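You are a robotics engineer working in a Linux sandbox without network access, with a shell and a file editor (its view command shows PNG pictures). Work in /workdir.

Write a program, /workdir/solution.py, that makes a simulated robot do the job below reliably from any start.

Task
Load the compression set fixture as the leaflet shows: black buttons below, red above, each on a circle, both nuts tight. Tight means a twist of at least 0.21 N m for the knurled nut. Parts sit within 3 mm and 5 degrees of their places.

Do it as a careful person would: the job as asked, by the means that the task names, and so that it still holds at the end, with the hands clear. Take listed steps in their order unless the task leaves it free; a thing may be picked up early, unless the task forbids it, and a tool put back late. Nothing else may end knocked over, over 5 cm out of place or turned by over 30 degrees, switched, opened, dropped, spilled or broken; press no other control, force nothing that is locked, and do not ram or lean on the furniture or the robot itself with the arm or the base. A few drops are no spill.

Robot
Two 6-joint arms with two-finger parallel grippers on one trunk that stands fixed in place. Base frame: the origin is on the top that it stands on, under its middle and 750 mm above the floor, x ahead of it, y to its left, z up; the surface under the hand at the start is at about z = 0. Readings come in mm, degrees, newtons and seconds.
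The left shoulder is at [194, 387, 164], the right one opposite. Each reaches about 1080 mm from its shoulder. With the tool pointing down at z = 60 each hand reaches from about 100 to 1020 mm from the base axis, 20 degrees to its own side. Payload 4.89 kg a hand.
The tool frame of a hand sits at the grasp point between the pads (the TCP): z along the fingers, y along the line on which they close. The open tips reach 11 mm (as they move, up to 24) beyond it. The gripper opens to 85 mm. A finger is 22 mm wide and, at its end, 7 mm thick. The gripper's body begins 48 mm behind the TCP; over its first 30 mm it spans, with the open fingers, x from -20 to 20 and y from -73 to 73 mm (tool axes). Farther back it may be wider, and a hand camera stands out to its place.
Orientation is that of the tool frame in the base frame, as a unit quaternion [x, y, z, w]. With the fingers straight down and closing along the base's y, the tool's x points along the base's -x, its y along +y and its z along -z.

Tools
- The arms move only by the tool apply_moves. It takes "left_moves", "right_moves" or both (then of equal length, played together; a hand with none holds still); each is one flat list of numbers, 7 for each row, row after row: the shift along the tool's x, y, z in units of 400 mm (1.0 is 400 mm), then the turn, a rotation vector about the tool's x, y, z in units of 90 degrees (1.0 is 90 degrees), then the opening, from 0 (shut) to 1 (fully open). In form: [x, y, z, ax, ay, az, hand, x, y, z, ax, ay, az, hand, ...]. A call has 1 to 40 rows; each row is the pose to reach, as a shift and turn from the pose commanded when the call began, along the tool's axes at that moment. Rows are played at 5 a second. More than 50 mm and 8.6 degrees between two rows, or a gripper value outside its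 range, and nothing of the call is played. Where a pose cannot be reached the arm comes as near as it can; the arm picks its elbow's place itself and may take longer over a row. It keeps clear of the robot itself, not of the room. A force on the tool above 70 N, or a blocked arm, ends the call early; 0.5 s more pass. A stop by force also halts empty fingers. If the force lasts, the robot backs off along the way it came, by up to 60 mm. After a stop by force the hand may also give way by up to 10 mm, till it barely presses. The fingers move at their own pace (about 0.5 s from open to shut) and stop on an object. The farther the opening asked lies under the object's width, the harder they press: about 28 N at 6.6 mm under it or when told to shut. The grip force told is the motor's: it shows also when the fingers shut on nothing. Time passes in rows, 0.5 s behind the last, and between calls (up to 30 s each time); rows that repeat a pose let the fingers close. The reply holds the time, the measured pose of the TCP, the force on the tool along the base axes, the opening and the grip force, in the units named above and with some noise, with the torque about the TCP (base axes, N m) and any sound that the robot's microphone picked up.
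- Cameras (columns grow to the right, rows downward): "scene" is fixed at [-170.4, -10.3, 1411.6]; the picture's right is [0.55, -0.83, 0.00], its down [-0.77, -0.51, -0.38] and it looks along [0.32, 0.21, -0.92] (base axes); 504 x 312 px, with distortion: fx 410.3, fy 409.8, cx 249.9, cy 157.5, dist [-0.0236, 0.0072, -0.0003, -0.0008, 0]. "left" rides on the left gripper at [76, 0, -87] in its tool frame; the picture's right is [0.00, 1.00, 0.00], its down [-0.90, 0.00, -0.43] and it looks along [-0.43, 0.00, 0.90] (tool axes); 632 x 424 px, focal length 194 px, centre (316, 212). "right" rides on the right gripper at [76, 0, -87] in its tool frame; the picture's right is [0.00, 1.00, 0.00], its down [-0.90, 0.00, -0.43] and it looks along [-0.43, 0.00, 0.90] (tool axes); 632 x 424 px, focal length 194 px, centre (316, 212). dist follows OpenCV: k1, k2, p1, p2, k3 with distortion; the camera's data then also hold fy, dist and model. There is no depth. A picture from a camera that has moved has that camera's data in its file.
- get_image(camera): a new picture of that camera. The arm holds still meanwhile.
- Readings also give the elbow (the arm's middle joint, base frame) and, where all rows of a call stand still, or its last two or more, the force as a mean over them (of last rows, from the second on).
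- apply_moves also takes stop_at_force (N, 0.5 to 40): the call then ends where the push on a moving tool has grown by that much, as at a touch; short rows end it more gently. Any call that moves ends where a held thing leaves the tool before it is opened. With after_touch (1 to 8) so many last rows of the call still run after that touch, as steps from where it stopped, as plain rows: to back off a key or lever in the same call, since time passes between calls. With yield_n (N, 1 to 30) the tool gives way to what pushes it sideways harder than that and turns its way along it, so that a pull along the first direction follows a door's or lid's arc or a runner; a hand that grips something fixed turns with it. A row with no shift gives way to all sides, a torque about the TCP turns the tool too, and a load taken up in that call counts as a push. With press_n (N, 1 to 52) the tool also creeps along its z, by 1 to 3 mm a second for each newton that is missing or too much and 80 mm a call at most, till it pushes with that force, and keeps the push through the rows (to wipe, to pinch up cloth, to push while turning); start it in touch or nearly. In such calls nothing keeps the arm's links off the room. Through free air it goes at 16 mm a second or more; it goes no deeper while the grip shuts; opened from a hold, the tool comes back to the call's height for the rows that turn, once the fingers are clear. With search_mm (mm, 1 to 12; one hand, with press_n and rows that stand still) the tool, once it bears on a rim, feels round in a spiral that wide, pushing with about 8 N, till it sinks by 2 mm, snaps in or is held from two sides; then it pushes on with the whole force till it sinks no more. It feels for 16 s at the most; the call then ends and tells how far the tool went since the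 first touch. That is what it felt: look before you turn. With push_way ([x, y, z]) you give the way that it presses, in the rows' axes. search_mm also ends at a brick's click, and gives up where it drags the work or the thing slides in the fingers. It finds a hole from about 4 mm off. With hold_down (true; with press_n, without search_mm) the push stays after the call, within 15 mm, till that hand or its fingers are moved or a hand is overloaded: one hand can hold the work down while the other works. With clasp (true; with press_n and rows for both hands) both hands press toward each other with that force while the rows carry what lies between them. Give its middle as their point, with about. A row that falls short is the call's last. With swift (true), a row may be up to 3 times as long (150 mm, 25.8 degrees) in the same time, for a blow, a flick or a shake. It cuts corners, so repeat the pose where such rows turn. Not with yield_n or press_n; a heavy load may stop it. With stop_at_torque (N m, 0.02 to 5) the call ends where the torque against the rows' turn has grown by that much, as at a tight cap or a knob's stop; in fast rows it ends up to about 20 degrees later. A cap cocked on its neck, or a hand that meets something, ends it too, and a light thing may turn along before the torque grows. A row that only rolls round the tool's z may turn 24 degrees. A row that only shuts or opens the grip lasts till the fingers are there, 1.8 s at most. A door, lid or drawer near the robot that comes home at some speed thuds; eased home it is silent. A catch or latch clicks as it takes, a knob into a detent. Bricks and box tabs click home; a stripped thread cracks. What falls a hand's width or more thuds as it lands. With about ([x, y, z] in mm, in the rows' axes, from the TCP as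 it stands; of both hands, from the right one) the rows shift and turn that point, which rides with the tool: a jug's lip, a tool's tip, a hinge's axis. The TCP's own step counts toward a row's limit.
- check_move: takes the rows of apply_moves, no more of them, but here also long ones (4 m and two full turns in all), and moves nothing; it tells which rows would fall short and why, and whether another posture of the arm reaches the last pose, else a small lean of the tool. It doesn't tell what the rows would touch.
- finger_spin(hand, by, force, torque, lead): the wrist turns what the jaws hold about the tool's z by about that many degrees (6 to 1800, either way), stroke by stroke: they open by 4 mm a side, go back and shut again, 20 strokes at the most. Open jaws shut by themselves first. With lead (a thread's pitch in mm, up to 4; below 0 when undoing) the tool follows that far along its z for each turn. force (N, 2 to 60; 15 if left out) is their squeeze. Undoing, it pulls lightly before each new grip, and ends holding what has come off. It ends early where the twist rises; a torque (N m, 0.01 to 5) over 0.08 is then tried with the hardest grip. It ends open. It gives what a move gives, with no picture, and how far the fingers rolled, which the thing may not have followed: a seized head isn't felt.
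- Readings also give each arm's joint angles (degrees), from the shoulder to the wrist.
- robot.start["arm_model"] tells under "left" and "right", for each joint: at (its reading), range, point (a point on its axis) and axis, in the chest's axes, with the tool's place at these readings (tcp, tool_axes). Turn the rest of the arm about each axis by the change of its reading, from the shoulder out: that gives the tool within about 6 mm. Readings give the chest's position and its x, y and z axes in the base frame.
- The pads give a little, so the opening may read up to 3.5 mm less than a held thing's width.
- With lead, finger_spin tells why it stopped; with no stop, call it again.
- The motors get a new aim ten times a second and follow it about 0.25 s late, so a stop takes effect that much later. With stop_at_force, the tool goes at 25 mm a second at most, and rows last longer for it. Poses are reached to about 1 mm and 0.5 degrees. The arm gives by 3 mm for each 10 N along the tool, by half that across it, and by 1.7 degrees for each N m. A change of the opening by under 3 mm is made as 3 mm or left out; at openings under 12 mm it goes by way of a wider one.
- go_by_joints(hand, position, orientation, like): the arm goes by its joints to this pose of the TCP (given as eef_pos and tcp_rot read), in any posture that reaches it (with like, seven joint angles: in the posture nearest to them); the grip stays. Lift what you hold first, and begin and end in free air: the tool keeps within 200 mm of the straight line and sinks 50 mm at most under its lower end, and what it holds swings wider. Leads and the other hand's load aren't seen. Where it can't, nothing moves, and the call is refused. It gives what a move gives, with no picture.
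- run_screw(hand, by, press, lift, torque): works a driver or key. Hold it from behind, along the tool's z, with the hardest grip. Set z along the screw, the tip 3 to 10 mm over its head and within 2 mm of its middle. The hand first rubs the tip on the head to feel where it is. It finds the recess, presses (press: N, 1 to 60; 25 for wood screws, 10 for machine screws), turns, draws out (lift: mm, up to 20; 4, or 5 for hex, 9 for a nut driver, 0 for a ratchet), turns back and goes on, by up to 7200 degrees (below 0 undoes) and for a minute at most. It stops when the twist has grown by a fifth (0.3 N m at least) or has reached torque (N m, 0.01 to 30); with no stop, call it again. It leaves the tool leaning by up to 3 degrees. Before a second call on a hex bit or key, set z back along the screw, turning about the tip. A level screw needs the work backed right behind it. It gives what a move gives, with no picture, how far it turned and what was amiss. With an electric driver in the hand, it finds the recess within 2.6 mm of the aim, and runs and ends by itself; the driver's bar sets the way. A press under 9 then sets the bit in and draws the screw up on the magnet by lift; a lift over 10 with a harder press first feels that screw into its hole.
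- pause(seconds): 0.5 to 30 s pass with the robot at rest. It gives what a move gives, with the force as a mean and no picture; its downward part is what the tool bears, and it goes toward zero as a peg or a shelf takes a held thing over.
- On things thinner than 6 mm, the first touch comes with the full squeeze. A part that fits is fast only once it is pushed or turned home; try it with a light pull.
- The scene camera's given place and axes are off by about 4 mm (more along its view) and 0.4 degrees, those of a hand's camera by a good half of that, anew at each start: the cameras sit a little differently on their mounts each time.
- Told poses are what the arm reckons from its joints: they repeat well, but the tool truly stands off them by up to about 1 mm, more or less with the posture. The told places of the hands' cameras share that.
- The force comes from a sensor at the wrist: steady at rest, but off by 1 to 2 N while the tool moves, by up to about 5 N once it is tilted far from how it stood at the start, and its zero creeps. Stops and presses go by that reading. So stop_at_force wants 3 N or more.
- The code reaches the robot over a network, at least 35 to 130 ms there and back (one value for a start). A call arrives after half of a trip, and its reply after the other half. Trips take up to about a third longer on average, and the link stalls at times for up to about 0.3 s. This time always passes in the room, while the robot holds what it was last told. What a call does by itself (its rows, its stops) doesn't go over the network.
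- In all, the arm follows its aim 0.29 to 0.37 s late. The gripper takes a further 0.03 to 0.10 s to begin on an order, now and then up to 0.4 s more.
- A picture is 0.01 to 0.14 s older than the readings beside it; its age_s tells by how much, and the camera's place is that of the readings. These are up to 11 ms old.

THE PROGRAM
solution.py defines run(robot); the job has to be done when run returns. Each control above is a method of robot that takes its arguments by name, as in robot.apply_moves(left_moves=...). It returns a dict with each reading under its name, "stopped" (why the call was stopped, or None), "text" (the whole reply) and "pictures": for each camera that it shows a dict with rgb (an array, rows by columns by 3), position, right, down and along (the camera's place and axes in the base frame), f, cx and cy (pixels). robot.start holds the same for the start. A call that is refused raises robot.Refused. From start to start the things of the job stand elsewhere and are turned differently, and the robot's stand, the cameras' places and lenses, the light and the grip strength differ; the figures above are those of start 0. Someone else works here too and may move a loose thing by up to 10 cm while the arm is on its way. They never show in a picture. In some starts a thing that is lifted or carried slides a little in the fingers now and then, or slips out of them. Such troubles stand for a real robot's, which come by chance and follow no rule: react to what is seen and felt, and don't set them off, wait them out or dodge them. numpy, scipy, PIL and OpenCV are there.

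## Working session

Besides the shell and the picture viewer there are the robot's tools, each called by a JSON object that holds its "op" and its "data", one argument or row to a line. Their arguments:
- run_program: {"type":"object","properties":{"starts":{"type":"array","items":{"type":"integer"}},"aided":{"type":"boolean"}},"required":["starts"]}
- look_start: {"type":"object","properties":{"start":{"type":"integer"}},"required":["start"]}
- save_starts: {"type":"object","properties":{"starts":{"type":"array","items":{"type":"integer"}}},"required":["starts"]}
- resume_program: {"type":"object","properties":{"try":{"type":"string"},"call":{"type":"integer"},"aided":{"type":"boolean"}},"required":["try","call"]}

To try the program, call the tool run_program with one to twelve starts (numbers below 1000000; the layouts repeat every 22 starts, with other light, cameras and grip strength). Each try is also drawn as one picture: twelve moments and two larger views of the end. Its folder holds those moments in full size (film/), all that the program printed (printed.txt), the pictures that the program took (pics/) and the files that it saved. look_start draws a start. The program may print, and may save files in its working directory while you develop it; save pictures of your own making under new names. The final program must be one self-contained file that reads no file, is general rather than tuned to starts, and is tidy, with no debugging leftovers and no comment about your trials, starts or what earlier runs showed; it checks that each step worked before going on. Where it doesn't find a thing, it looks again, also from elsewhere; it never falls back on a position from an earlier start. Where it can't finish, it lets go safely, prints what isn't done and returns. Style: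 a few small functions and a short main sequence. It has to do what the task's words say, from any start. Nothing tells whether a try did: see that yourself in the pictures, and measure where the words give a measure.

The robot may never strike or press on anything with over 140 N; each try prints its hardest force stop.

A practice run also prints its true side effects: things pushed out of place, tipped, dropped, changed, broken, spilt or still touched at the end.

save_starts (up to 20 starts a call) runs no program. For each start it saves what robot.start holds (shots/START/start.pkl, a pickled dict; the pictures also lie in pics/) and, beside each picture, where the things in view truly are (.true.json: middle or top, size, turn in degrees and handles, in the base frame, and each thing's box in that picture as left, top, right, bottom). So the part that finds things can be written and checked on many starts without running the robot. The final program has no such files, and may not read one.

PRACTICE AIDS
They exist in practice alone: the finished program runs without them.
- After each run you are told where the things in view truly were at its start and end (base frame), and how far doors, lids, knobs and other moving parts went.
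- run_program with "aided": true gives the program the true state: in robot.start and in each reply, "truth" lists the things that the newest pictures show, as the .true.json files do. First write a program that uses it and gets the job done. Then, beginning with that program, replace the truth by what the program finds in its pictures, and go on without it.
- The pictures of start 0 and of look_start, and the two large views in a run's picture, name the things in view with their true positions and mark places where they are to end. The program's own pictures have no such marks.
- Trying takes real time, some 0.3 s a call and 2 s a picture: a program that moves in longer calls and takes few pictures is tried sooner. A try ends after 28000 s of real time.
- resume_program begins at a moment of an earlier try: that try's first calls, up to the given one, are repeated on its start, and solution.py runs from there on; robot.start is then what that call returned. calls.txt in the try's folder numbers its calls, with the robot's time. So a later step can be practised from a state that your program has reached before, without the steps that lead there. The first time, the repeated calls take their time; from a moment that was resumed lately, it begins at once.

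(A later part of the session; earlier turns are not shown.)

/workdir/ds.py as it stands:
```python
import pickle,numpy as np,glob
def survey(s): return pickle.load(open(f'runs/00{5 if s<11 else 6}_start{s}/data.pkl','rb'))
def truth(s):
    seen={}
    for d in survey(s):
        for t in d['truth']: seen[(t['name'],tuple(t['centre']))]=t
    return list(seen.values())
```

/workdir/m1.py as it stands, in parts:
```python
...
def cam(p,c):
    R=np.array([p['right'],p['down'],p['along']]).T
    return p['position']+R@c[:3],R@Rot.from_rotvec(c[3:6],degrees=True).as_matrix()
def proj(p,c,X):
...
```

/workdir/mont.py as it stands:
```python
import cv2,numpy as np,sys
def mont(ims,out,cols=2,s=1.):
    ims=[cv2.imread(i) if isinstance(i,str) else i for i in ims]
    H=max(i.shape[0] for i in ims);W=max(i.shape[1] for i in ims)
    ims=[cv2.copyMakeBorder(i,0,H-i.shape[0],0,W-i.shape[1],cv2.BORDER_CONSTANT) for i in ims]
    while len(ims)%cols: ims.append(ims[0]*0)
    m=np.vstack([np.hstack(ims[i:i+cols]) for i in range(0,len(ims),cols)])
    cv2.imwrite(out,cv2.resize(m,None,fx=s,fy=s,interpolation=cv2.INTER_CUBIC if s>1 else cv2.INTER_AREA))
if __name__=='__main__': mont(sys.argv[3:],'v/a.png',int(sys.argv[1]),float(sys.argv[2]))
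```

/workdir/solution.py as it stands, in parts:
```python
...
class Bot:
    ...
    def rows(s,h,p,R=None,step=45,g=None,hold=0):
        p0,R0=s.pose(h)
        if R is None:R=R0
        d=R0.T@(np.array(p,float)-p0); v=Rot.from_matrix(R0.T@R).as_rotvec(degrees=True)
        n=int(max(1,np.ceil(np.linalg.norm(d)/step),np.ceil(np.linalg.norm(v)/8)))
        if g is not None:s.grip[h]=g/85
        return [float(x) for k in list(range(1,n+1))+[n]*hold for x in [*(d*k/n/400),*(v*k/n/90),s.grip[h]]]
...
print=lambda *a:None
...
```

View /workdir/v/a.png

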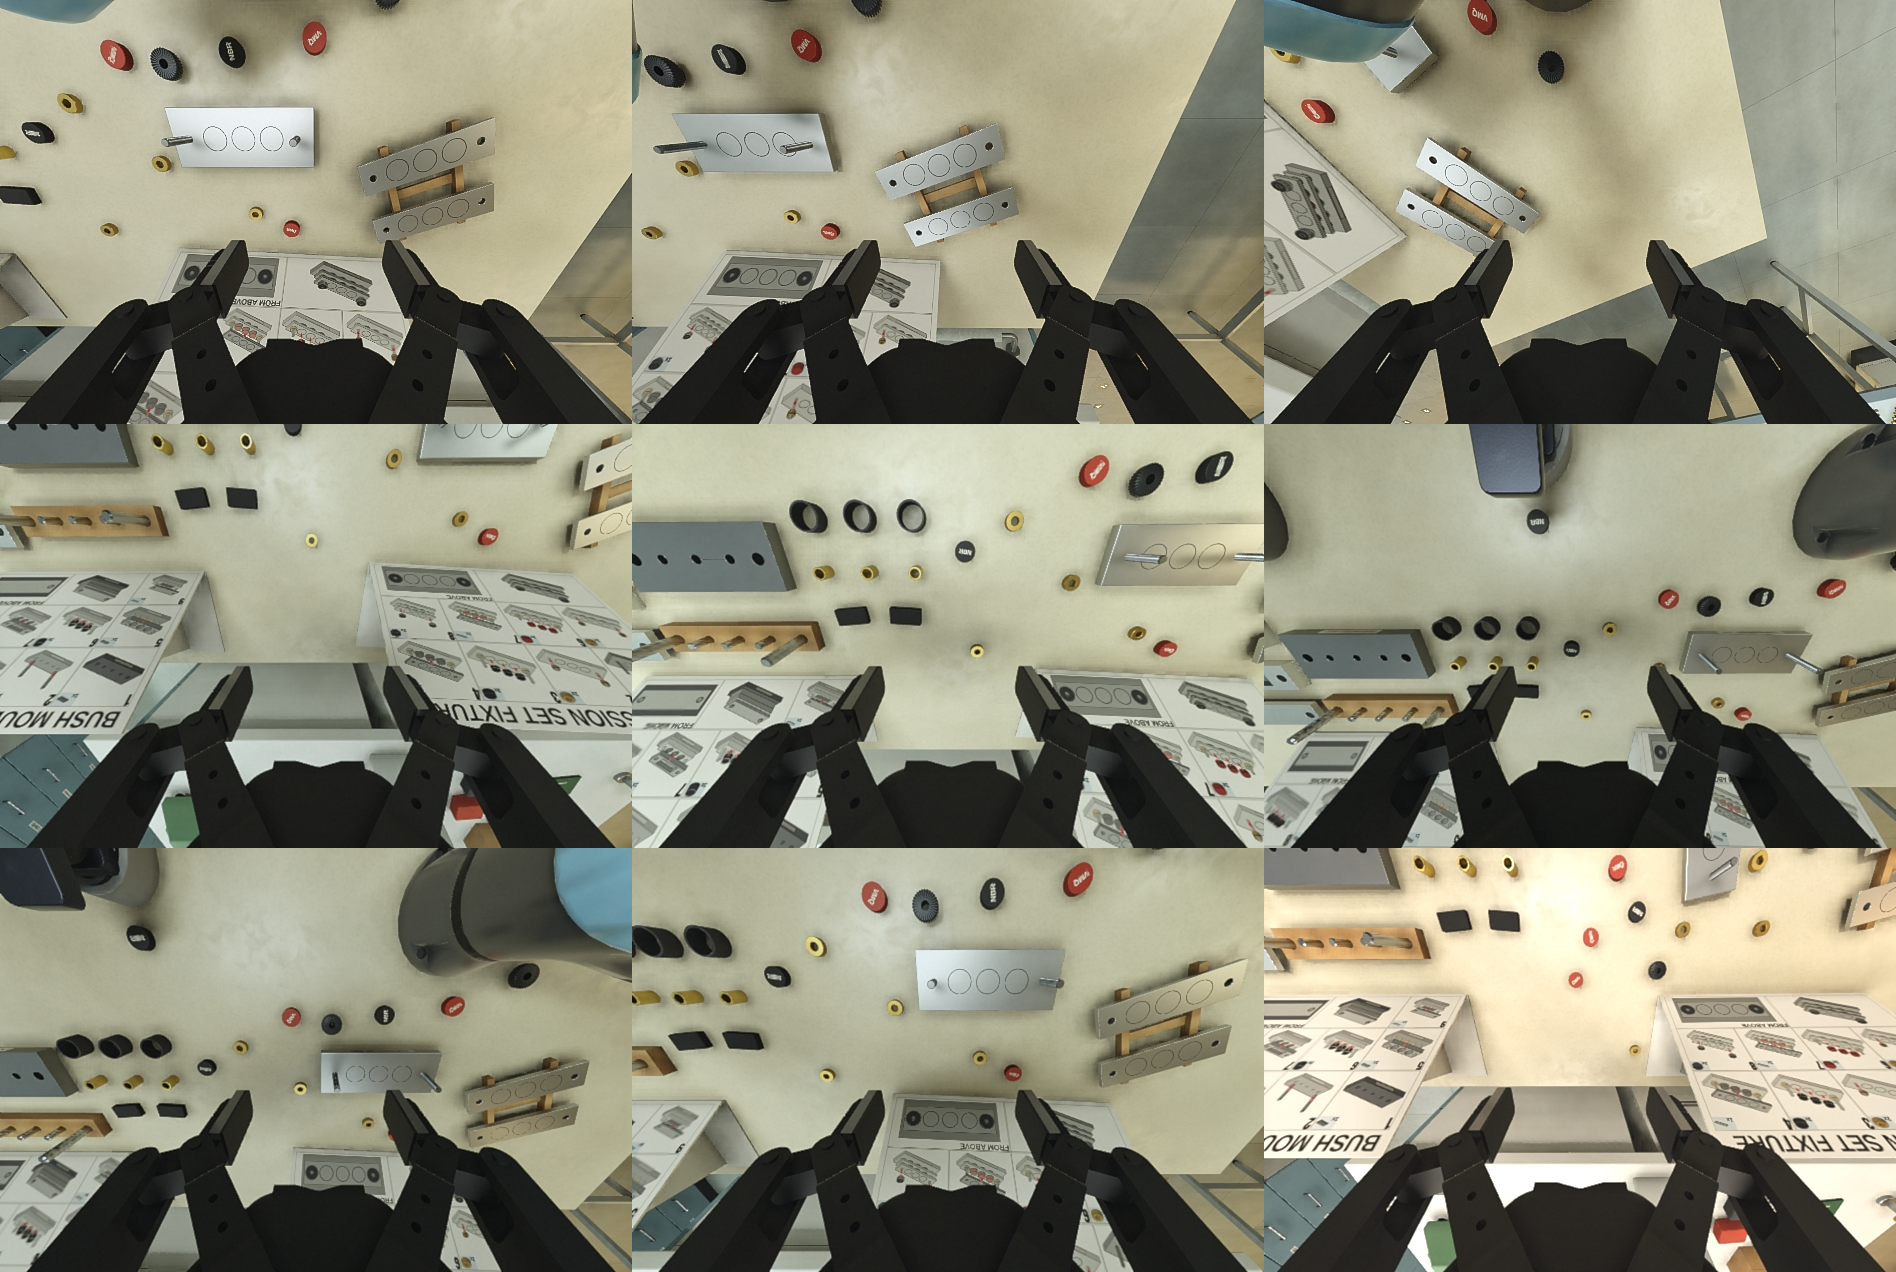

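```bash
cd /workdir
mkdir -p src; cat > src/a_vision.py <<'E'
"""Loads the compression set fixture: rings, black buttons, platen, rings, red buttons, platen, nuts.

Lengths are in mm and angles in degrees, in the base frame unless a comment says otherwise.
"""
from dataclasses import dataclass

import cv2
import numpy as np
from scipy import ndimage
from scipy.spatial.transform import Rotation

# ---------------------------------------------------------------- the kit

WIDTH = {"ring": 24.0, "black": 29.0, "red": 29.0, "nut": 32.0, "platen": 50.0, "base": 80.0}
HEIGHT = {"ring": 9.4, "black": 12.5, "red": 12.5, "nut": 18.0, "platen": 8.0, "base": 18.0}
LENGTH = {"platen": 188.0, "base": 200.0}
CIRCLES, CIRCLE_RADIUS = (-40.0, 0.0, 40.0), 16.15
STUDS, STUD_TOP = (-76.0, 76.0), 68.0
REST_HEIGHT = 14.0
LEAFLET_WIDTH, LEAFLET_DEPTH, LEAFLET_HEIGHT, LEAFLET_SLOPE = 420.0, 193.0, 265.0, 63.0
UP = np.array([0.0, 0.0, 1.0])


@dataclass(eq=False)
class Thing:
    """A part, given by the middle of its underside; a leaflet, by the middle of its front edge."""
    kind: str
    foot: np.ndarray
    yaw: float = 0.0
    score: float = 1.0
    tilt: float = 0.0

    @property
    def top(self):
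        return self.foot + HEIGHT[self.kind] * UP


def direction(yaw):
    a = np.radians(yaw)
    return np.stack([np.cos(a), np.sin(a), 0 * a], -1)


def bearing(v):
    return np.degrees(np.arctan2(v[..., 1], v[..., 0]))


def wrap(angle, period=360):
    return (angle + period / 2) % period - period / 2


def flat(v):
    return np.hypot(v[..., 0], v[..., 1])


def turn(rotvec):
    return Rotation.from_rotvec(rotvec, degrees=True).as_matrix()


# ---------------------------------------------------------------- pictures

class View:
    """A hand camera's picture; mount is the camera's correction (shift, turn) in its own axes."""
    FINGER_ROW = 232

    def __init__(self, picture, mount=np.zeros(6)):
        self.picture = picture
        self.remount(mount)
        r, g, b = np.moveaxis(picture["rgb"].astype(np.float32) + 12, -1, 0)
        table = [np.median(c[:self.FINGER_ROW]) for c in (r, g, r / g, g / b)]
        self.grey = (r + g + b) / (3 * table[1])
        self.yellow = np.log(g / b / table[3])
        redness = np.log(r / g / table[2])
        dark = np.clip(1.6 * (0.85 - r / table[0]), 0, 1) * np.clip(2 - 5 * np.maximum(redness, self.yellow), 0, 1)
        self.likeness = {"black": dark, "nut": dark, "red": np.clip(1.4 * redness, 0, 1),
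                         "ring": np.clip(2.2 * self.yellow, 0, 1) * np.clip(2.5 - 6 * redness, 0, 1)}

    def remount(self, mount):
        axes = np.column_stack([self.picture[k] for k in ("right", "down", "along")])
        self.eye = np.asarray(self.picture["position"]) + axes @ mount[:3]
        self.axes = axes @ turn(mount[3:])

    def pixels(self, points):
        q = (points - self.eye) @ self.axes
        centre = np.array([self.picture["cx"], self.picture["cy"]]) - 0.5
        return q[..., :2] / np.maximum(q[..., 2:], 1) * self.picture["f"] + centre

    def sample(self, image, points):
        uv = self.pixels(points)
        return ndimage.map_coordinates(image, [uv[..., 1], uv[..., 0]], order=1, mode="nearest")

    def shows(self, points):
        """Whether points lie in the part of the picture that the fingers leave free."""
        u, v = np.moveaxis(self.pixels(points), -1, 0)
        return (u > 1) & (u < self.grey.shape[1] - 2) & (v > 1) & (v < self.FINGER_ROW)

    def grid(self, z, step):
        """A level grid of points under the camera."""
        span = np.arange(-1.3, 1.3, step / (self.eye[2] - z)) * (self.eye[2] - z)
        x, y = np.meshgrid(self.eye[0] + span, self.eye[1] + span, indexing="ij")
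        return np.stack([x, y, np.full_like(x, z)], -1)

    def pixel_size(self, point):
        return np.linalg.norm(point - self.eye) / self.picture["f"]


def peaks(score, size, least):
    found = np.argwhere((score == ndimage.maximum_filter(score, size)) & (score > least))
    return sorted(map(tuple, found), key=lambda at: -score[at])


def trace(view, image, points, normals, reach, line=False, axis=UP):
    """Looks along the normals for a falling edge or a dark line.

    Gives each offset, its contrast, and how the offset changes with a shift of its point.
    """
    steps = np.linspace(-reach, reach, 41)
    pitch, pixel = steps[1] - steps[0], view.pixel_size(points.mean(0))
    profile = view.sample(image, points[:, None] + steps[:, None] * normals[:, None])
    sigma = 0.7 * pixel / pitch
    response = ndimage.gaussian_filter1d(profile - profile.mean(1, keepdims=True), sigma,
                                         order=2 if line else 1, mode="nearest")
    response *= sigma ** 2 / profile.mean(1, keepdims=True) if line else -sigma
    best = response[:, 1:-1].argmax(1) + 1
    low, mid, high = (response[np.arange(len(best)), best + k] for k in (-1, 0, 1))
    offset = steps[best] + pitch * np.clip(0.5 * (high - low) / np.maximum(2 * mid - low - high, 1e-9), -1, 1)
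    slope = np.cross(np.cross(axis, normals), points - view.eye)
    return offset, mid, slope / np.sum(slope * normals, 1, keepdims=True)


def robust_solve(rows, values, spread, noise, prior=0.0):
    """Least squares that ignores outliers; the unknowns are expected within spread of prior."""
    x = np.zeros(rows.shape[1])
    stiffness = (noise / np.asarray(spread, float)) ** 2
    for scale in (8, 4, 2, 1, 1, 1):
        weighted = rows.T / (1 + ((rows @ x - values) / (scale * noise)) ** 2) ** 2
        x = np.linalg.solve(weighted @ rows + np.diag(stiffness), weighted @ values + stiffness * prior)
    return x, np.abs(rows @ x - values)


def merge(things, distance):
    """Joins sightings of the same thing: the best one gives the place, and their scores add up."""
    joined = []
    for thing in sorted(things, key=lambda t: -t.score):
        twin = next((t for t in joined if t.kind == thing.kind and flat(t.foot - thing.foot) < distance), None)
        if twin:
            twin.score += thing.score
        else:
            joined.append(thing)
    return [t for t in joined if not any(o.score > t.score and flat(o.foot - t.foot) < distance for o in joined)]


# ---------------------------------------------------------------- round parts

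def fit_round(view, kind, foot):
    """Fits the outline of an upright part near foot; gives None unless it looks like its kind."""
    normals = direction(np.arange(0, 360, 7.5))
    radius, pixel = WIDTH[kind] / 2, view.pixel_size(foot)
    for reach in (8, 4, 1.5 + 1.5 * pixel):
        points = foot + radius * normals
        points[:, 2] += HEIGHT[kind] * (np.sum((points - view.eye) * normals, 1) > 0)
        offset, contrast, _ = trace(view, view.likeness[kind], points, normals, reach)
        seen = (contrast > 0.025) & view.shows(points)
        x, miss = robust_solve(np.c_[normals[:, :2], np.ones(len(normals))][seen], offset[seen], [9, 9, 0.3], 0.5)
        foot = foot + [x[0], x[1], 0]
    support = np.sum(miss < 0.4 + 0.4 * pixel) / len(normals)
    thing = Thing(kind, foot, score=(support - 0.5) / pixel)
    thing.dbg = (support, x[2], pixel)
    if support > 0.68 and abs(x[2]) < 0.7 + 0.4 * pixel and face_matches(view, thing):
        return thing
    return None


def face_matches(view, thing):
    """Buttons carry white lettering; nuts and rings have a bore in a broad face."""
    def face(image, radii):
        return view.sample(image, thing.top + np.array(radii)[:, None, None] * direction(np.arange(0, 360, 15)))

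    rim = np.array([0.7, 0.8]) * WIDTH[thing.kind] / 2
    lettering = np.percentile(face(view.grey, [2, 4, 6, 8]), 85) - np.median(face(view.grey, rim))
    filled = np.percentile(face(view.likeness[thing.kind], rim), 30)
    thing.dbg += (lettering, filled)
    if thing.kind == "black":
        return filled > 0.3 and lettering > 0.12
    if thing.kind == "nut":
        return filled > 0.3 and lettering < 0.12
    return filled > 0.15


def find_rounds(view, z=0.0):
    """All buttons, rings and nuts that the picture shows standing at height z."""
    step, found = 2.0, []
    grid = view.grid(z + 7, step)
    shown = view.shows(grid)
    for kind, image in view.likeness.items():
        plan, sigma = view.sample(image, grid), WIDTH[kind] / 3.5 / step
        blob = ndimage.gaussian_filter(plan, sigma) - ndimage.gaussian_filter(plan, 1.6 * sigma)
        for at in peaks(blob * shown, 7, 0.03 if kind == "ring" else 0.08)[:30]:
            found.append(fit_round(view, kind, grid[at] - 7 * UP))
    return merge([t for t in found if t], 12)


# ---------------------------------------------------------------- base and platens

def trace_circles(view, middle, axes, reach):
    """Measures the three printed circles against a plate's pose: points, offsets, slopes."""
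    normals = np.tile(direction(np.arange(0, 360, 6)), (3, 1)) @ axes.T
    points = middle + np.repeat(CIRCLES, 60)[:, None] * axes[:, 0] + CIRCLE_RADIUS * normals
    offset, contrast, slope = trace(view, view.grey, points, normals, reach, line=True, axis=axes[:, 2])
    seen = contrast > 0.008
    return points[seen], offset[seen], slope[seen]


def rigid_rows(points, slope, pivot):
    return np.c_[slope, np.radians(np.cross(points - pivot, slope))]


def fit_circles(view, middle, axes, lift=0.01, lean=0.001, reaches=(3.5, 2.5, 2.5)):
    """Refines a plate's pose; lift and lean are how freely it may rise and tilt. Also gives the share seen."""
    for reach in reaches:
        points, offset, slope = trace_circles(view, middle, axes, reach)
        x, miss = robust_solve(rigid_rows(points, slope, middle), offset, [5, 5, lift, lean, lean, 5], 0.3)
        middle, axes = middle + x[:3], turn(x[3:]) @ axes
    return middle, axes, np.sum(miss < 0.45 * view.pixel_size(middle)) / 180


def side_contrast(view, middle, axes, kind):
    """How clearly a plate's two long edges show where they would be for that kind."""
    along = middle + np.linspace(-90, 90, 37)[:, None] * axes[:, 0]
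    total = 0
    for side in (-axes[:, 1], axes[:, 1]):
        inner, outer = (along + (WIDTH[kind] / 2 + d) * side for d in (-2, 2))
        total += np.median(sum(abs(view.sample(i, inner) - view.sample(i, outer)) for i in (view.grey, view.yellow)))
    return total


def find_plates(view, z=20.0):
    """The bare base and platens with their tops near height z, by their rows of three circles."""
    grid = view.grid(z, 1.0)
    plan = np.log(view.sample(view.grey, grid))
    lines = np.clip(cv2.morphologyEx(cv2.GaussianBlur(plan, (0, 0), 0.7), cv2.MORPH_BLACKHAT, np.ones((6, 6))), 0, 0.1)
    gap = np.abs(np.hypot(*np.mgrid[-22:23, -22:23]) - CIRCLE_RADIUS)
    on, off = gap < 1.2, (gap > 3) & (gap < 5.5)
    score = cv2.filter2D(lines, -1, on / on.sum() - off / off.sum()) * view.shows(grid)
    centres = np.array([grid[at] for at in peaks(score, 21, 0.02)[:30]]).reshape(-1, 3)
    found = []
    for i, j in np.argwhere(np.triu(np.abs(flat(centres[:, None] - centres) - 2 * CIRCLES[2]) < 5)):
        middle, axes = (centres[i] + centres[j]) / 2, turn(bearing(centres[j] - centres[i]) * UP)
        middle, axes, support = fit_circles(view, middle, axes, lift=5)
        if support > 0.7:
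            kind = max(LENGTH, key=lambda k: side_contrast(view, middle, axes, k))
            found.append(Thing(kind, middle - HEIGHT[kind] * UP, bearing(axes[:, 0]), support / view.pixel_size(middle)))
            found[-1].dbg = (support, [side_contrast(view, middle, axes, k) for k in LENGTH])
    return merge(found, 25)


# ---------------------------------------------------------------- the table

TABLE_STEP = 3.0
TABLE = np.stack(np.meshgrid(np.arange(0, 660, TABLE_STEP), np.arange(-600, 900, TABLE_STEP), [0.0],
                             indexing="ij"), -1)[:, :, 0]


def find_leaflets(views):
    """The standing leaflets, by the long straight edge where the yellowish table meets white card."""
    votes, count = 0, 0
    for view in views:
        near, far = TABLE - [7, 0, 0], TABLE + [4, 0, 0]
        paler = view.sample(view.yellow, near) - view.sample(view.yellow, far)
        plain = (view.sample(view.grey, far) > 0.5) & (view.sample(view.yellow, near) < 0.2)
        shown = view.shows(far) & view.shows(near)
        votes, count = votes + shown * (np.clip(paler / 0.06, -1, 1) * plain - 0.4), count + shown
    edge = (votes / np.maximum(count, 1)).astype(np.float32)
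    yaws = np.arange(-20, 20.1, 1.0)
    offsets = np.moveaxis(np.mgrid[-30:31, -75:76, 0:1], 0, -1)[:, :, 0] * TABLE_STEP
    scores = []
    for yaw in yaws:
        line = np.exp(-(offsets @ direction(yaw) / 4) ** 2) * (abs(offsets @ direction(yaw + 90)) < LEAFLET_WIDTH / 2)
        scores.append(cv2.filter2D(edge, -1, line / line.sum(), borderType=cv2.BORDER_CONSTANT))
    best, which = np.max(scores, 0), np.argmax(scores, 0)
    return merge([Thing("leaflet", TABLE[at], yaws[which[at]], best[at]) for at in peaks(best, 31, 0.12)], 300)
E
cat > t1.py <<'E'
import sys,time; sys.path.insert(0,'src')
from a_vision import *
from ds import *
np.set_printoptions(suppress=True,precision=2,linewidth=200)
N={'ring':'spacer ring','black':'set button','red':'set button','nut':'knurled nut','base':'fixture base','platen':'platen'}
stats={k:[] for k in N}
for s in range(22):
    T=truth(s); V=[View(d['pic']) for d in survey(s)]; t0=time.time()
    F=[]
    for i,v in enumerate(V):
        for t in find_rounds(v)+find_plates(v): t.view=i; F.append(t)
    L=find_leaflets(V); l=[t for t in T if t['name']=='leaflet'][0]
    e=np.array(l['centre'])*[1,1,0]-96.5*direction(l['yaw']+90)
    print(s,round(time.time()-t0,1),'leaf',e[:2].round(),l['yaw']+90,[(t.foot[:2].tolist(),int(t.yaw),round(float(t.score),2)) for t in L])
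    hits={id(t):0 for t in T}
    for f in F:
        m=[t for t in T if t['name']==N[f.kind] and flat(f.foot-t['centre'])<9]
        if m: hits[id(m[0])]+=1; stats[f.kind].append(np.hstack(f.dbg))
        else: print('   false',f.kind,f.view,f.foot.round(),np.hstack(f.dbg))
    for t in T:
        if t['name'] in N.values() and hits[id(t)]<2: print('   weak',t['name'],t['centre'],hits[id(t)])
for k,v in stats.items(): print(k,len(v)); print(np.percentile(v,[0,5,50,95,100],axis=0).T)
E
python3 t1.py
```

```text
0 3.1 leaf [503. 266.] -4.0 [([504.0, 264.0], -5, 0.4), ([504.0, -459.0], 0, 0.51)]
   weak set button [466.0, -18.0, 6.0] 1
   weak spacer ring [523.0, -45.0, 5.0] 1
1 2.9 leaf [510. 401.] 1.0 [([507.0, -366.0], 0, 0.61), ([516.0, 429.0], 0, 0.43), ([267.0, -552.0], 4, 0.13)]
   false black 0 [210.  80.   0.] [ 1.   -0.79  2.46  0.64  0.8 ]
   false ring 4 [ 312. -101.    0.] [ 0.71 -1.01  1.71  0.07  0.64]
   false nut 6 [244. -33.   0.] [0.81 1.34 2.26 0.07 0.93]
   false nut 6 [ 243. -102.    0.] [ 0.81  1.3   2.5  -0.01  1.  ]
   false nut 6 [ 243. -167.    0.] [ 0.71  0.58  2.63 -0.04  0.9 ]
   false nut 7 [242. -32.   0.] [0.98 1.54 2.26 0.   0.99]
   weak set button [556.0, 132.0, 6.0] 1
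   weak spacer ring [456.0, 346.0, 5.0] 1
   weak knurled nut [434.0, 515.0, 9.0] 0
2 2.9 leaf [502. 268.] 1.0 [([507.0, 267.0], 0, 0.49), ([504.0, -468.0], 0, 0.4)]
   weak set button [521.0, 16.0, 6.0] 1
   weak set button [461.0, -47.0, 6.0] 1
3 3.1 leaf [499. 393.] -3.0 [([507.0, -357.0], 0, 0.7), ([501.0, 411.0], -3, 0.54)]
   false ring 4 [312. -96.   0.] [ 0.81 -1.29  1.71  0.14  0.63]
   false nut 6 [243. -26.   0.] [1.   1.42 2.24 0.02 1.  ]
   false nut 6 [243. -93.   0.] [ 1.    1.45  2.48 -0.    1.  ]
   false nut 7 [243. -26.   0.] [ 0.75  1.41  2.33 -0.    1.  ]
   weak knurled nut [135.0, 528.0, 9.0] 1
4 3.3 leaf [448. 464.] -1.0 [([501.0, -366.0], 0, 0.64), ([450.0, 474.0], -1, 0.26)]
   false ring 3 [356. 547.   0.] [ 1.   -0.63  3.25  0.02  0.99]
   false ring 4 [308. -32.   0.] [ 0.94 -1.08  1.62  0.    0.42]
   weak knurled nut [494.0, 67.0, 9.0] 1
5 3.3 leaf [508. 324.] 2.0 [([513.0, 327.0], 1, 0.49), ([507.0, -360.0], 0, 0.66)]
   false ring 4 [315. -29.   0.] [ 1.   -1.26  1.62  0.01  0.42]
   false ring 4 [314. -97.   0.] [ 0.71 -0.99  1.71  0.19  0.62]
   false nut 6 [243. -94.   0.] [ 0.98  1.32  2.47 -0.01  1.  ]
   false nut 6 [243. -26.   0.] [0.92 1.31 2.24 0.07 0.96]
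   false nut 7 [244. -24.   0.] [1.   1.49 2.22 0.   0.97]
   weak knurled nut [395.0, 508.0, 9.0] 1
6 3.2 leaf [498. 383.] 1.0 [([501.0, 384.0], 1, 0.5), ([501.0, -366.0], 0, 0.63)]
   false ring 4 [312. -31.   0.] [ 0.96 -1.25  1.62  0.08  0.47]
   false nut 5 [ 241. -169.    0.] [0.83 1.45 2.04 0.08 1.  ]
   false nut 6 [ 240. -101.    0.] [0.85 1.6  2.39 0.   1.  ]
   false nut 6 [ 239. -167.    0.] [ 0.75  0.62  2.63 -0.01  0.85]
   weak set button [515.0, 131.0, 6.0] 1
   weak knurled nut [452.0, 514.0, 9.0] 1
7 3.0 leaf [500. 401.] 0.0 [([501.0, 417.0], 0, 0.54), ([507.0, -363.0], 0, 0.66)]
   false red 0 [396.  64.   0.] [ 0.94 -1.71  2.62  0.46  0.68]
   false nut 1 [269. 252.   0.] [ 0.85 -0.63  2.45  0.02  0.73]
   false nut 6 [242. -27.   0.] [0.92 1.08 2.24 0.08 0.97]
   false nut 6 [242. -96.   0.] [ 0.92  1.02  2.48 -0.    1.  ]
   false nut 7 [242. -26.   0.] [0.96 1.39 2.23 0.01 0.95]
   weak set button [579.0, 130.0, 6.0] 1
   weak spacer ring [575.0, 56.0, 5.0] 1
   weak set button [291.0, 30.0, 6.0] 1
   weak knurled nut [421.0, 528.0, 9.0] 0
8 3.0 leaf [514. 267.] 0.0 [([513.0, 264.0], -1, 0.49), ([498.0, -474.0], 0, 0.37)]
   false nut 0 [342. 149.   0.] [ 0.71 -0.19  2.24  0.01  0.76]
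   false ring 1 [346. 246.   0.] [ 0.81 -0.48  2.5   0.01  0.76]
   false red 7 [218. -48.   0.] [ 1.   -0.71  2.35  0.43  1.  ]
   weak set button [448.0, 186.0, 6.0] 1
   weak set button [583.0, 12.0, 6.0] 1
9 3.0 leaf [507. 362.] -2.0 [([510.0, 384.0], -3, 0.45), ([504.0, -471.0], 0, 0.37)]
   false nut 4 [ 238. -272.    0.] [ 0.69  1.45  2.24 -0.01  1.  ]
   false nut 5 [ 241. -205.    0.] [0.73 1.27 2.15 0.   1.  ]
   false nut 6 [ 241. -139.    0.] [0.71 0.88 2.63 0.01 1.  ]
   weak set button [568.0, -37.0, 6.0] 0
   weak knurled nut [148.0, 314.0, 9.0] 1
   weak knurled nut [448.0, 215.0, 9.0] 0
10 3.0 leaf [505. 270.] 1.0 [([507.0, 273.0], 1, 0.48), ([504.0, -468.0], 0, 0.37)]
   false ring 0 [312.  55.   0.] [ 1.   -1.29  2.56  0.01  0.68]
   false nut 5 [ 241. -268.    0.] [0.77 1.42 2.46 0.01 1.  ]
   weak set button [511.0, -15.0, 6.0] 1
   weak spacer ring [453.0, 243.0, 5.0] 1
11 3.1 leaf [504. 452.] 0.0 [([504.0, -360.0], 0, 0.68), ([504.0, 468.0], 0, 0.44), ([564.0, 825.0], -20, 0.14)]
   false ring 4 [309. -99.   0.] [ 0.71 -1.    1.71  0.17  0.63]
   false nut 6 [240. -99.   0.] [ 0.92  1.36  2.49 -0.    1.  ]
   false nut 6 [239. -29.   0.] [0.79 1.36 2.24 0.04 0.99]
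   weak set button [476.0, 73.0, 6.0] 1
   weak spacer ring [627.0, 207.0, 5.0] 1
   weak knurled nut [460.0, 228.0, 9.0] 1
12 3.0 leaf [500. 286.] 0.0 [([504.0, 288.0], 0, 0.53), ([510.0, -465.0], 0, 0.52)]
   false nut 4 [ 244. -267.    0.] [1.   1.51 2.23 0.01 0.98]
   false nut 5 [ 245. -198.    0.] [0.81 1.47 2.23 0.06 0.98]
   false nut 5 [ 245. -268.    0.] [0.69 1.15 2.47 0.   1.  ]
13 2.9 leaf [512. 381.] -2.0 [([516.0, 396.0], -2, 0.52), ([504.0, -369.0], 0, 0.65)]
   false nut 6 [242. -36.   0.] [0.88 1.44 2.26 0.04 0.98]
   false nut 6 [ 242. -108.    0.] [0.75 1.15 2.52 0.   1.  ]
   weak spacer ring [515.0, 2.0, 5.0] 1
   weak set button [444.0, 316.0, 6.0] 1
   weak spacer ring [111.0, 126.0, 5.0] 1
   weak knurled nut [422.0, 609.0, 9.0] 0
14 3.0 leaf [454. 472.] 0.0 [([459.0, 480.0], 0, 0.51), ([507.0, -360.0], 0, 0.67)]
   false nut 6 [242. -29.   0.] [0.96 1.49 2.16 0.06 0.97]
   false nut 7 [242. -30.   0.] [ 0.71  1.55  2.25 -0.01  0.88]
   weak spacer ring [505.0, 37.0, 5.0] 1
   weak knurled nut [550.0, 154.0, 9.0] 1
15 2.8 leaf [497. 330.] 1.0 [([501.0, 333.0], 1, 0.49), ([510.0, -414.0], 0, 0.6)]
   false ring 0 [295.  68.   0.] [ 1.   -1.43  2.49 -0.    0.68]
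   false red 0 [349.  51.   0.] [ 0.9  -1.33  2.58  0.43  0.86]
   false ring 3 [337. 510.   0.] [ 0.79 -1.35  3.14  0.17  0.39]
   false ring 3 [380. 599.   0.] [ 0.71 -1.02  3.45  0.17  0.38]
   false nut 5 [ 246. -215.    0.] [0.75 1.33 2.29 0.   1.  ]
   false nut 6 [246. -80.   0.] [0.88 1.4  2.43 0.   0.99]
   weak spacer ring [544.0, 66.0, 5.0] 1
   weak spacer ring [455.0, 186.0, 5.0] 1
   weak knurled nut [404.0, 371.0, 9.0] 1
   weak knurled nut [439.0, 500.0, 9.0] 0
16 2.9 leaf [498. 263.] 0.0 [([498.0, 258.0], 0, 0.4), ([501.0, -474.0], 0, 0.38)]
   false ring 4 [411. 365.   0.] [ 1.   -1.12  2.48  0.02  0.93]
   weak spacer ring [99.0, -50.0, 5.0] 1
   weak knurled nut [539.0, -24.0, 9.0] 1
17 2.8 leaf [499. 367.] 2.0 [([501.0, -366.0], 0, 0.64), ([495.0, 366.0], 2, 0.24)]
   false ring 3 [318. 541.   0.] [ 0.69 -0.43  3.27  0.06  0.41]
   false ring 4 [ 308. -101.    0.] [ 0.69 -1.05  1.72  0.1   0.63]
   false nut 6 [239. -33.   0.] [0.98 1.38 2.26 0.04 0.97]
   false nut 6 [ 239. -102.    0.] [0.85 1.28 2.51 0.   0.98]
   weak set button [475.0, 84.0, 6.0] 1
   weak spacer ring [458.0, 206.0, 5.0] 1
   weak set button [535.0, 36.0, 6.0] 1
   weak spacer ring [83.0, 90.0, 5.0] 0
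   weak knurled nut [435.0, 367.0, 9.0] 1
18 2.7 leaf [477. 441.] 6.0 [([480.0, 450.0], 6, 0.52), ([507.0, -366.0], 0, 0.65)]
   false ring 4 [314. -30.   0.] [ 0.96 -1.16  1.62  0.06  0.44]
   false ring 4 [313. -99.   0.] [ 0.73 -0.57  1.71  0.2   0.72]
   false nut 6 [243. -32.   0.] [0.83 1.45 2.25 0.   1.  ]
   false nut 6 [ 243. -100.    0.] [0.85 1.48 2.5  0.   1.  ]
   weak set button [523.0, 57.0, 6.0] 1
   weak spacer ring [104.0, 187.0, 5.0] 1
19 2.8 leaf [509. 415.] -1.0 [([510.0, 420.0], -1, 0.52), ([507.0, -366.0], 0, 0.63)]
   false ring 4 [312. -35.   0.] [ 0.96 -1.1   1.62  0.03  0.43]
   false ring 4 [ 311. -104.    0.] [ 0.71 -0.62  1.72  0.2   0.68]
   weak spacer ring [467.0, 350.0, 5.0] 1
   weak spacer ring [522.0, 12.0, 5.0] 1
   weak spacer ring [128.0, 98.0, 5.0] 1
20 2.9 leaf [506. 410.] 1.0 [([510.0, 435.0], 0, 0.52), ([504.0, -366.0], 0, 0.64)]
   false nut 6 [242. -37.   0.] [0.98 1.56 2.27 0.03 1.  ]
   weak set button [453.0, 237.0, 6.0] 1
   weak spacer ring [471.0, 323.0, 5.0] 1
   weak knurled nut [439.0, 614.0, 9.0] 0
21 3.0 leaf [516. 197.] 0.0 [([519.0, 195.0], -1, 0.48), ([504.0, -468.0], 0, 0.51)]
   false nut 5 [ 243. -200.    0.] [0.9  1.55 2.23 0.03 0.99]
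   weak spacer ring [468.0, 287.0, 5.0] 1
ring 291
[[ 0.69  0.91  1.    1.    1.  ]
 [-1.51 -1.3  -0.73  0.19  0.8 ]
 [ 1.59  1.64  1.98  2.55  2.93]
 [-0.04 -0.02 -0.    0.06  0.2 ]
 [ 0.16  0.41  0.78  0.99  1.  ]]
black 219
[[ 0.69  0.81  1.    1.    1.  ]
 [-1.41 -1.22 -0.83 -0.4  -0.25]
 [ 1.59  1.62  1.9   2.39  2.62]
 [ 0.46  0.55  0.68  0.77  0.89]
 [ 0.49  0.67  0.83  0.94  1.  ]]
red 237
[[ 0.69  0.87  1.    1.    1.  ]
 [-1.67 -1.42 -0.99 -0.45 -0.32]
 [ 1.59  1.61  1.92  2.49  2.87]
 [ 0.31  0.35  0.43  0.49  0.55]
 [ 0.23  0.72  0.89  1.    1.  ]]
nut 89
[[ 0.69  0.7   0.81  1.    1.  ]
 [-1.52 -1.36 -0.98 -0.08  0.35]
 [ 1.58  1.61  1.79  2.56  2.8 ]
 [-0.03 -0.01  0.03  0.09  0.1 ]
 [ 0.44  0.61  0.78  0.93  0.96]]
base 105
[[0.83 0.9  0.98 1.   1.  ]
 [0.   0.02 0.03 0.04 0.05]
 [0.31 0.37 0.61 1.19 1.37]]
platen 175
[[0.73 0.96 0.99 1.   1.  ]
 [0.28 0.39 0.8  1.53 2.22]
 [0.05 0.06 0.11 0.17 0.31]]
```

```bash
cd /workdir; python3 - <<'E'
s=open('src/a_vision.py').read()
def rep(a,b):
    global s
    assert s.count(a)==1,a
    s=s.replace(a,b)
rep('''"platen": 50.0, "base": 80.0}''','''"platen": 50.0, "base": 80.0,
         "tube": 19.0, "shell": 36.0}''')
rep('''"platen": 8.0, "base": 18.0}''','''"platen": 8.0, "base": 18.0,
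          "tube": 24.0, "shell": 24.0}''')
rep('WIDTH = {"ring"','# Tubes and shells belong to the neighbouring kit; they are known so as not to pass for rings and nuts.\nWIDTH = {"ring"')
rep('''    FINGER_ROW = 232

    def __init__(self, picture, mount=np.zeros(6)):
        self.picture = picture
''','''    FINGER_ROW = 228

    def __init__(self, picture, opening, mount):
        self.picture, self.opening = picture, opening
''')
rep('''        self.likeness = {"black": dark, "nut": dark, "red": np.clip(1.4 * redness, 0, 1),
                         "ring": np.clip(2.2 * self.yellow, 0, 1) * np.clip(2.5 - 6 * redness, 0, 1)}
''','''        brass = np.clip(2.2 * self.yellow, 0, 1) * np.clip(2.5 - 6 * redness, 0, 1)
        self.likeness = {"black": dark, "nut": dark, "shell": dark, "ring": brass, "tube": brass,
                         "red": np.clip(1.4 * redness, 0, 1)}
''')
rep('''        return (u > 1) & (u < self.grey.shape[1] - 2) & (v > 1) & (v < self.FINGER_ROW)
''','''        side = abs(u - self.picture["cx"])
        free = self.FINGER_ROW + 0.55 * np.maximum(side - 100, 0) + 90 * (side < 0.75 * self.opening - 8)
        return (side < self.picture["cx"] - 2) & (v > 1) & (v < free)
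''')
rep('''    radius, pixel = WIDTH[kind] / 2, view.pixel_size(foot)
''','''    pixel = view.pixel_size(foot)
    radius = WIDTH[kind] / 2 - 0.4 * pixel  # the bright table bleeds over an edge
''')
rep('''    thing = Thing(kind, foot, score=(support - 0.5) / pixel)''','''    thing = Thing(kind, foot, score=(support - 0.5) / pixel / (1 + x[2] ** 2))''')
rep('abs(x[2]) < 0.7 + 0.4 * pixel','abs(x[2]) < 0.6 + 0.25 * pixel')
rep('lettering > 0.12','lettering > 0.3')
rep('''    if thing.kind == "nut":
        return filled > 0.3 and lettering < 0.12''','''    if thing.kind == "nut":
        return filled > 0.3 and lettering < 0.3''')
rep('''    return merge([Thing("leaflet", TABLE[at], yaws[which[at]], best[at]) for at in peaks(best, 31, 0.12)], 300)
''','''    found = merge([Thing("leaflet", TABLE[at], yaws[which[at]], best[at]) for at in peaks(best, 31, 0.17)], 300)
    return [align_sides(views, leaflet) for leaflet in found]


def align_sides(views, leaflet):
    """Shifts a leaflet along its front edge to where its two sloping sides show."""
    across, slope = direction(leaflet.yaw + 90), np.radians(LEAFLET_SLOPE)
    rising = np.cos(slope) * direction(leaflet.yaw) + np.sin(slope) * UP
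    shifts, total = np.arange(-60, 60.0), 0
    for side in (-across, across):
        edge = leaflet.foot + LEAFLET_WIDTH / 2 * side + np.arange(5, 280, 8)[:, None] * rising
        edges = edge + shifts[:, None, None] * across
        for view in views:
            step = abs(view.sample(view.grey, edges + 2 * side) - view.sample(view.grey, edges - 2 * side))
            tint = view.sample(view.yellow, edges + 3 * side) - view.sample(view.yellow, edges - 3 * side)
            total += np.sum((np.minimum(step, 0.08) + np.clip(tint, -0.1, 0.1)) * view.shows(edge), 1)
    return Thing("leaflet", leaflet.foot + shifts[np.argmax(total)] * across, leaflet.yaw, leaflet.score)


def find_clutter(views, parts):
    """For each cell of the table, the distance to the nearest thing on it that is not one of parts."""
    least = np.full(TABLE.shape[:2], 2.0)
    for view in views:
        odd = view.sample(np.max(list(view.likeness.values()), 0), TABLE + 6 * UP)
        least = np.where(view.shows(TABLE + 6 * UP) & (flat(TABLE - view.eye) < view.eye[2]), np.minimum(least, odd), least)
    taken = (least > 0.5) & (least < 2)
    for part in parts:
        taken &= flat(TABLE - part.foot) > WIDTH[part.kind] / 2 + 9
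    return ndimage.distance_transform_edt(~ndimage.binary_opening(taken, np.ones((2, 2)))) * TABLE_STEP
''')
open('src/a_vision.py','w').write(s)
s=open('t1.py').read()
s=s.replace("View(d['pic'])","View(d['pic'],85,np.zeros(6))").replace("t.foot[:2].tolist()","t.foot[:2].round().tolist()").replace("    for f in F:\n","    for f in F:\n        if f.kind not in N: continue\n").replace("<9]","<13]").replace("hits[id(t)]<2","hits[id(t)]<1")
open('t1.py','w').write(s)
E
python3 t1.py | head -70; cat > t2.py <<'E'
import sys; sys.path.insert(0,'src')
from a_vision import *
from ds import *
from mont import mont
ims=[]
for s,k in [(3,3),(11,3),(8,0),(16,3)]:
    V=[View(d['pic'],85,np.zeros(6)) for d in survey(s)]; v=V[k]; im=v.picture['rgb'][...,::-1].copy()
    for l in find_leaflets(V):
        for sd in(-210,210):
            P=l.foot+sd*direction(l.yaw+90)+np.array([[0],[135],[193]])*direction(l.yaw)+np.array([[0],[265],[0]])*UP
            cv2.polylines(im,[v.pixels(P).round().astype('i4')],True,(0,0,255))
    ims.append(im)
    if s in(3,8):
        P=[t for t in merge(sum([find_rounds(v) for v in V],[]),15) if t.kind not in('tube','shell')]
        c=find_clutter(V,P); ims.append(cv2.cvtColor(cv2.resize(np.clip(c*6,0,255).astype('u1'),None,fx=1.26,fy=1.26),cv2.COLOR_GRAY2BGR))
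mont(ims,'v/a.png',3)
E
python3 t2.py
```

```text
0 3.9 leaf [503. 266.] -4.0 [([507.0, 267.0], -5, 0.45), ([504.0, -460.0], 0, 0.43)]
   false ring 5 [291. 407.   0.] [ 0.71 -0.22  2.54  0.22  0.42]
1 3.6 leaf [510. 401.] 1.0 [([510.0, -364.0], 0, 0.35), ([516.0, 401.0], 0, 0.34)]
   weak knurled nut [434.0, 515.0, 9.0] 0
2 3.8 leaf [502. 268.] 1.0 [([510.0, 268.0], 0, 0.44), ([507.0, -465.0], 0, 0.39)]
3 3.7 leaf [499. 393.] -3.0 [([501.0, 395.0], -3, 0.52), ([507.0, -354.0], 0, 0.5)]
4 3.9 leaf [448. 464.] -1.0 [([453.0, 463.0], -1, 0.3), ([507.0, -366.0], 1, 0.23)]
   false ring 6 [ 315. -117.    0.] [ 0.71 -0.37  2.63  0.05  0.68]
5 3.8 leaf [508. 324.] 2.0 [([507.0, -355.0], 0, 0.63), ([513.0, 325.0], 2, 0.43)]
   false ring 4 [315. -28.   0.] [ 0.77 -0.76  1.62  0.04  0.42]
6 3.8 leaf [498. 383.] 1.0 [([504.0, 383.0], 1, 0.52), ([504.0, -365.0], 0, 0.45)]
   false ring 3 [332. 565.   0.] [ 0.79 -0.71  3.34  0.18  0.43]
   false ring 4 [312. -31.   0.] [ 0.9  -0.73  1.62  0.07  0.47]
7 3.5 leaf [500. 401.] 0.0 [([504.0, 404.0], 0, 0.52), ([507.0, -357.0], 0, 0.49)]
   false ring 3 [372. 580.   0.] [ 0.71 -0.67  3.38  0.02  0.27]
   false ring 5 [314. -28.   0.] [ 0.69 -0.58  1.94  0.21  0.51]
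8 3.7 leaf [514. 267.] 0.0 [([516.0, 267.0], -1, 0.39), ([504.0, -473.0], 0, 0.26)]
9 3.9 leaf [507. 362.] -2.0 [([510.0, 359.0], -2, 0.43), ([507.0, -470.0], 0, 0.27)]
   false ring 4 [281. 404.   0.] [ 0.73 -0.41  2.52  0.23  0.5 ]
   false ring 6 [232. 488.   0.] [ 0.69 -0.55  2.11  0.2   0.4 ]
10 3.8 leaf [505. 270.] 1.0 [([507.0, 271.0], 1, 0.41), ([507.0, -467.0], 0, 0.37)]
11 3.8 leaf [504. 452.] 0.0 [([504.0, 451.0], 0, 0.5), ([504.0, -357.0], 0, 0.46)]
12 3.8 leaf [500. 286.] 0.0 [([507.0, 292.0], 0, 0.46), ([510.0, -462.0], 0, 0.42)]
   false ring 3 [341. 452.   0.] [ 0.77 -0.77  2.94  0.14  0.39]
   false ring 3 [396. 536.   0.] [ 0.85 -0.96  3.2   0.16  0.4 ]
13 3.8 leaf [512. 381.] -2.0 [([516.0, 382.0], -2, 0.43), ([507.0, -368.0], 0, 0.29)]
   weak knurled nut [422.0, 609.0, 9.0] 0
14 3.7 leaf [454. 472.] 0.0 [([459.0, 474.0], 0, 0.53), ([510.0, -364.0], 0, 0.38)]
   false ring 3 [409. 602.   0.] [ 0.77 -0.54  3.43  0.16  0.43]
   false ring 3 [350. 523.   0.] [ 0.71 -0.39  3.16  0.15  0.4 ]
15 3.8 leaf [497. 330.] 1.0 [([501.0, 332.0], 1, 0.44), ([513.0, -413.0], 0, 0.41)]
   false ring 3 [381. 600.   0.] [ 0.9  -0.71  3.45  0.17  0.37]
   false ring 3 [337. 510.   0.] [ 0.85 -0.82  3.14  0.19  0.38]
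   false ring 4 [316. -80.   0.] [ 0.73 -1.01  1.68  0.14  0.58]
16 3.8 leaf [498. 263.] 0.0 [([501.0, 257.0], 0, 0.4), ([504.0, -470.0], 0, 0.38)]
   false ring 5 [285. 449.   0.] [ 0.77 -0.67  2.7   0.25  0.38]
17 3.8 leaf [499. 367.] 2.0 [([504.0, -361.0], 0, 0.33), ([501.0, 365.0], 3, 0.25)]
   false ring 3 [319. 542.   0.] [ 0.69 -0.13  3.27  0.1   0.42]
   false nut 6 [ 238. -167.    0.] [ 0.69  0.9   2.63 -0.04  0.86]
   weak spacer ring [83.0, 90.0, 5.0] 0
18 3.7 leaf [477. 441.] 6.0 [([507.0, -360.0], 0, 0.42), ([483.0, 440.0], 6, 0.4)]
   false ring 3 [401. 618.   0.] [ 0.71 -0.71  3.5   0.03  0.31]
   weak spacer ring [104.0, 187.0, 5.0] 0
19 3.9 leaf [509. 415.] -1.0 [([513.0, 410.0], 0, 0.4), ([510.0, -366.0], 1, 0.32)]
   false ring 3 [394. 555.   0.] [ 0.77 -0.86  3.26  0.13  0.39]
20 4.0 leaf [506. 410.] 1.0 [([513.0, 411.0], 1, 0.43), ([507.0, -368.0], 0, 0.23)]
   false ring 6 [349. 546.   0.] [ 0.69 -0.47  2.51  0.33  0.52]
21 4.3 leaf [516. 197.] 0.0 [([522.0, 195.0], 0, 0.47), ([507.0, -463.0], 0, 0.41)]
   false ring 5 [309. 459.   0.] [ 0.71 -0.9   2.74  0.13  0.35]
ring 338
[[ 0.69  0.85  1.    1.    1.  ]
 [-1.24 -0.68 -0.07  0.64  1.05]
 [ 1.59  1.65  2.05  2.56  3.25]
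 [-0.04 -0.02 -0.    0.05  0.21]
 [ 0.16  0.37  0.73  0.99  1.  ]]
black 273
[[ 0.69  0.81  1.    1.    1.  ]
 [-1.1  -0.67 -0.16  0.27  0.44]
 [ 1.59  1.62  1.97  2.46  2.86]
 [ 0.44  0.53  0.68  0.77  0.9 ]
 [ 0.34  0.62  0.82  0.94  1.  ]]
red 286
[[ 0.69  0.86  1.    1.    1.  ]
 [-1.14 -0.94 -0.4   0.22  0.43]
 [ 1.59  1.61  1.97  2.54  2.88]
 [ 0.22  0.34  0.42  0.49  0.56]
 [ 0.4   0.61  0.87  1.    1.  ]]
nut 115
[[ 0.69  0.69  0.85  1.    1.  ]
 [-1.25 -1.   -0.67  0.2   0.61]
```

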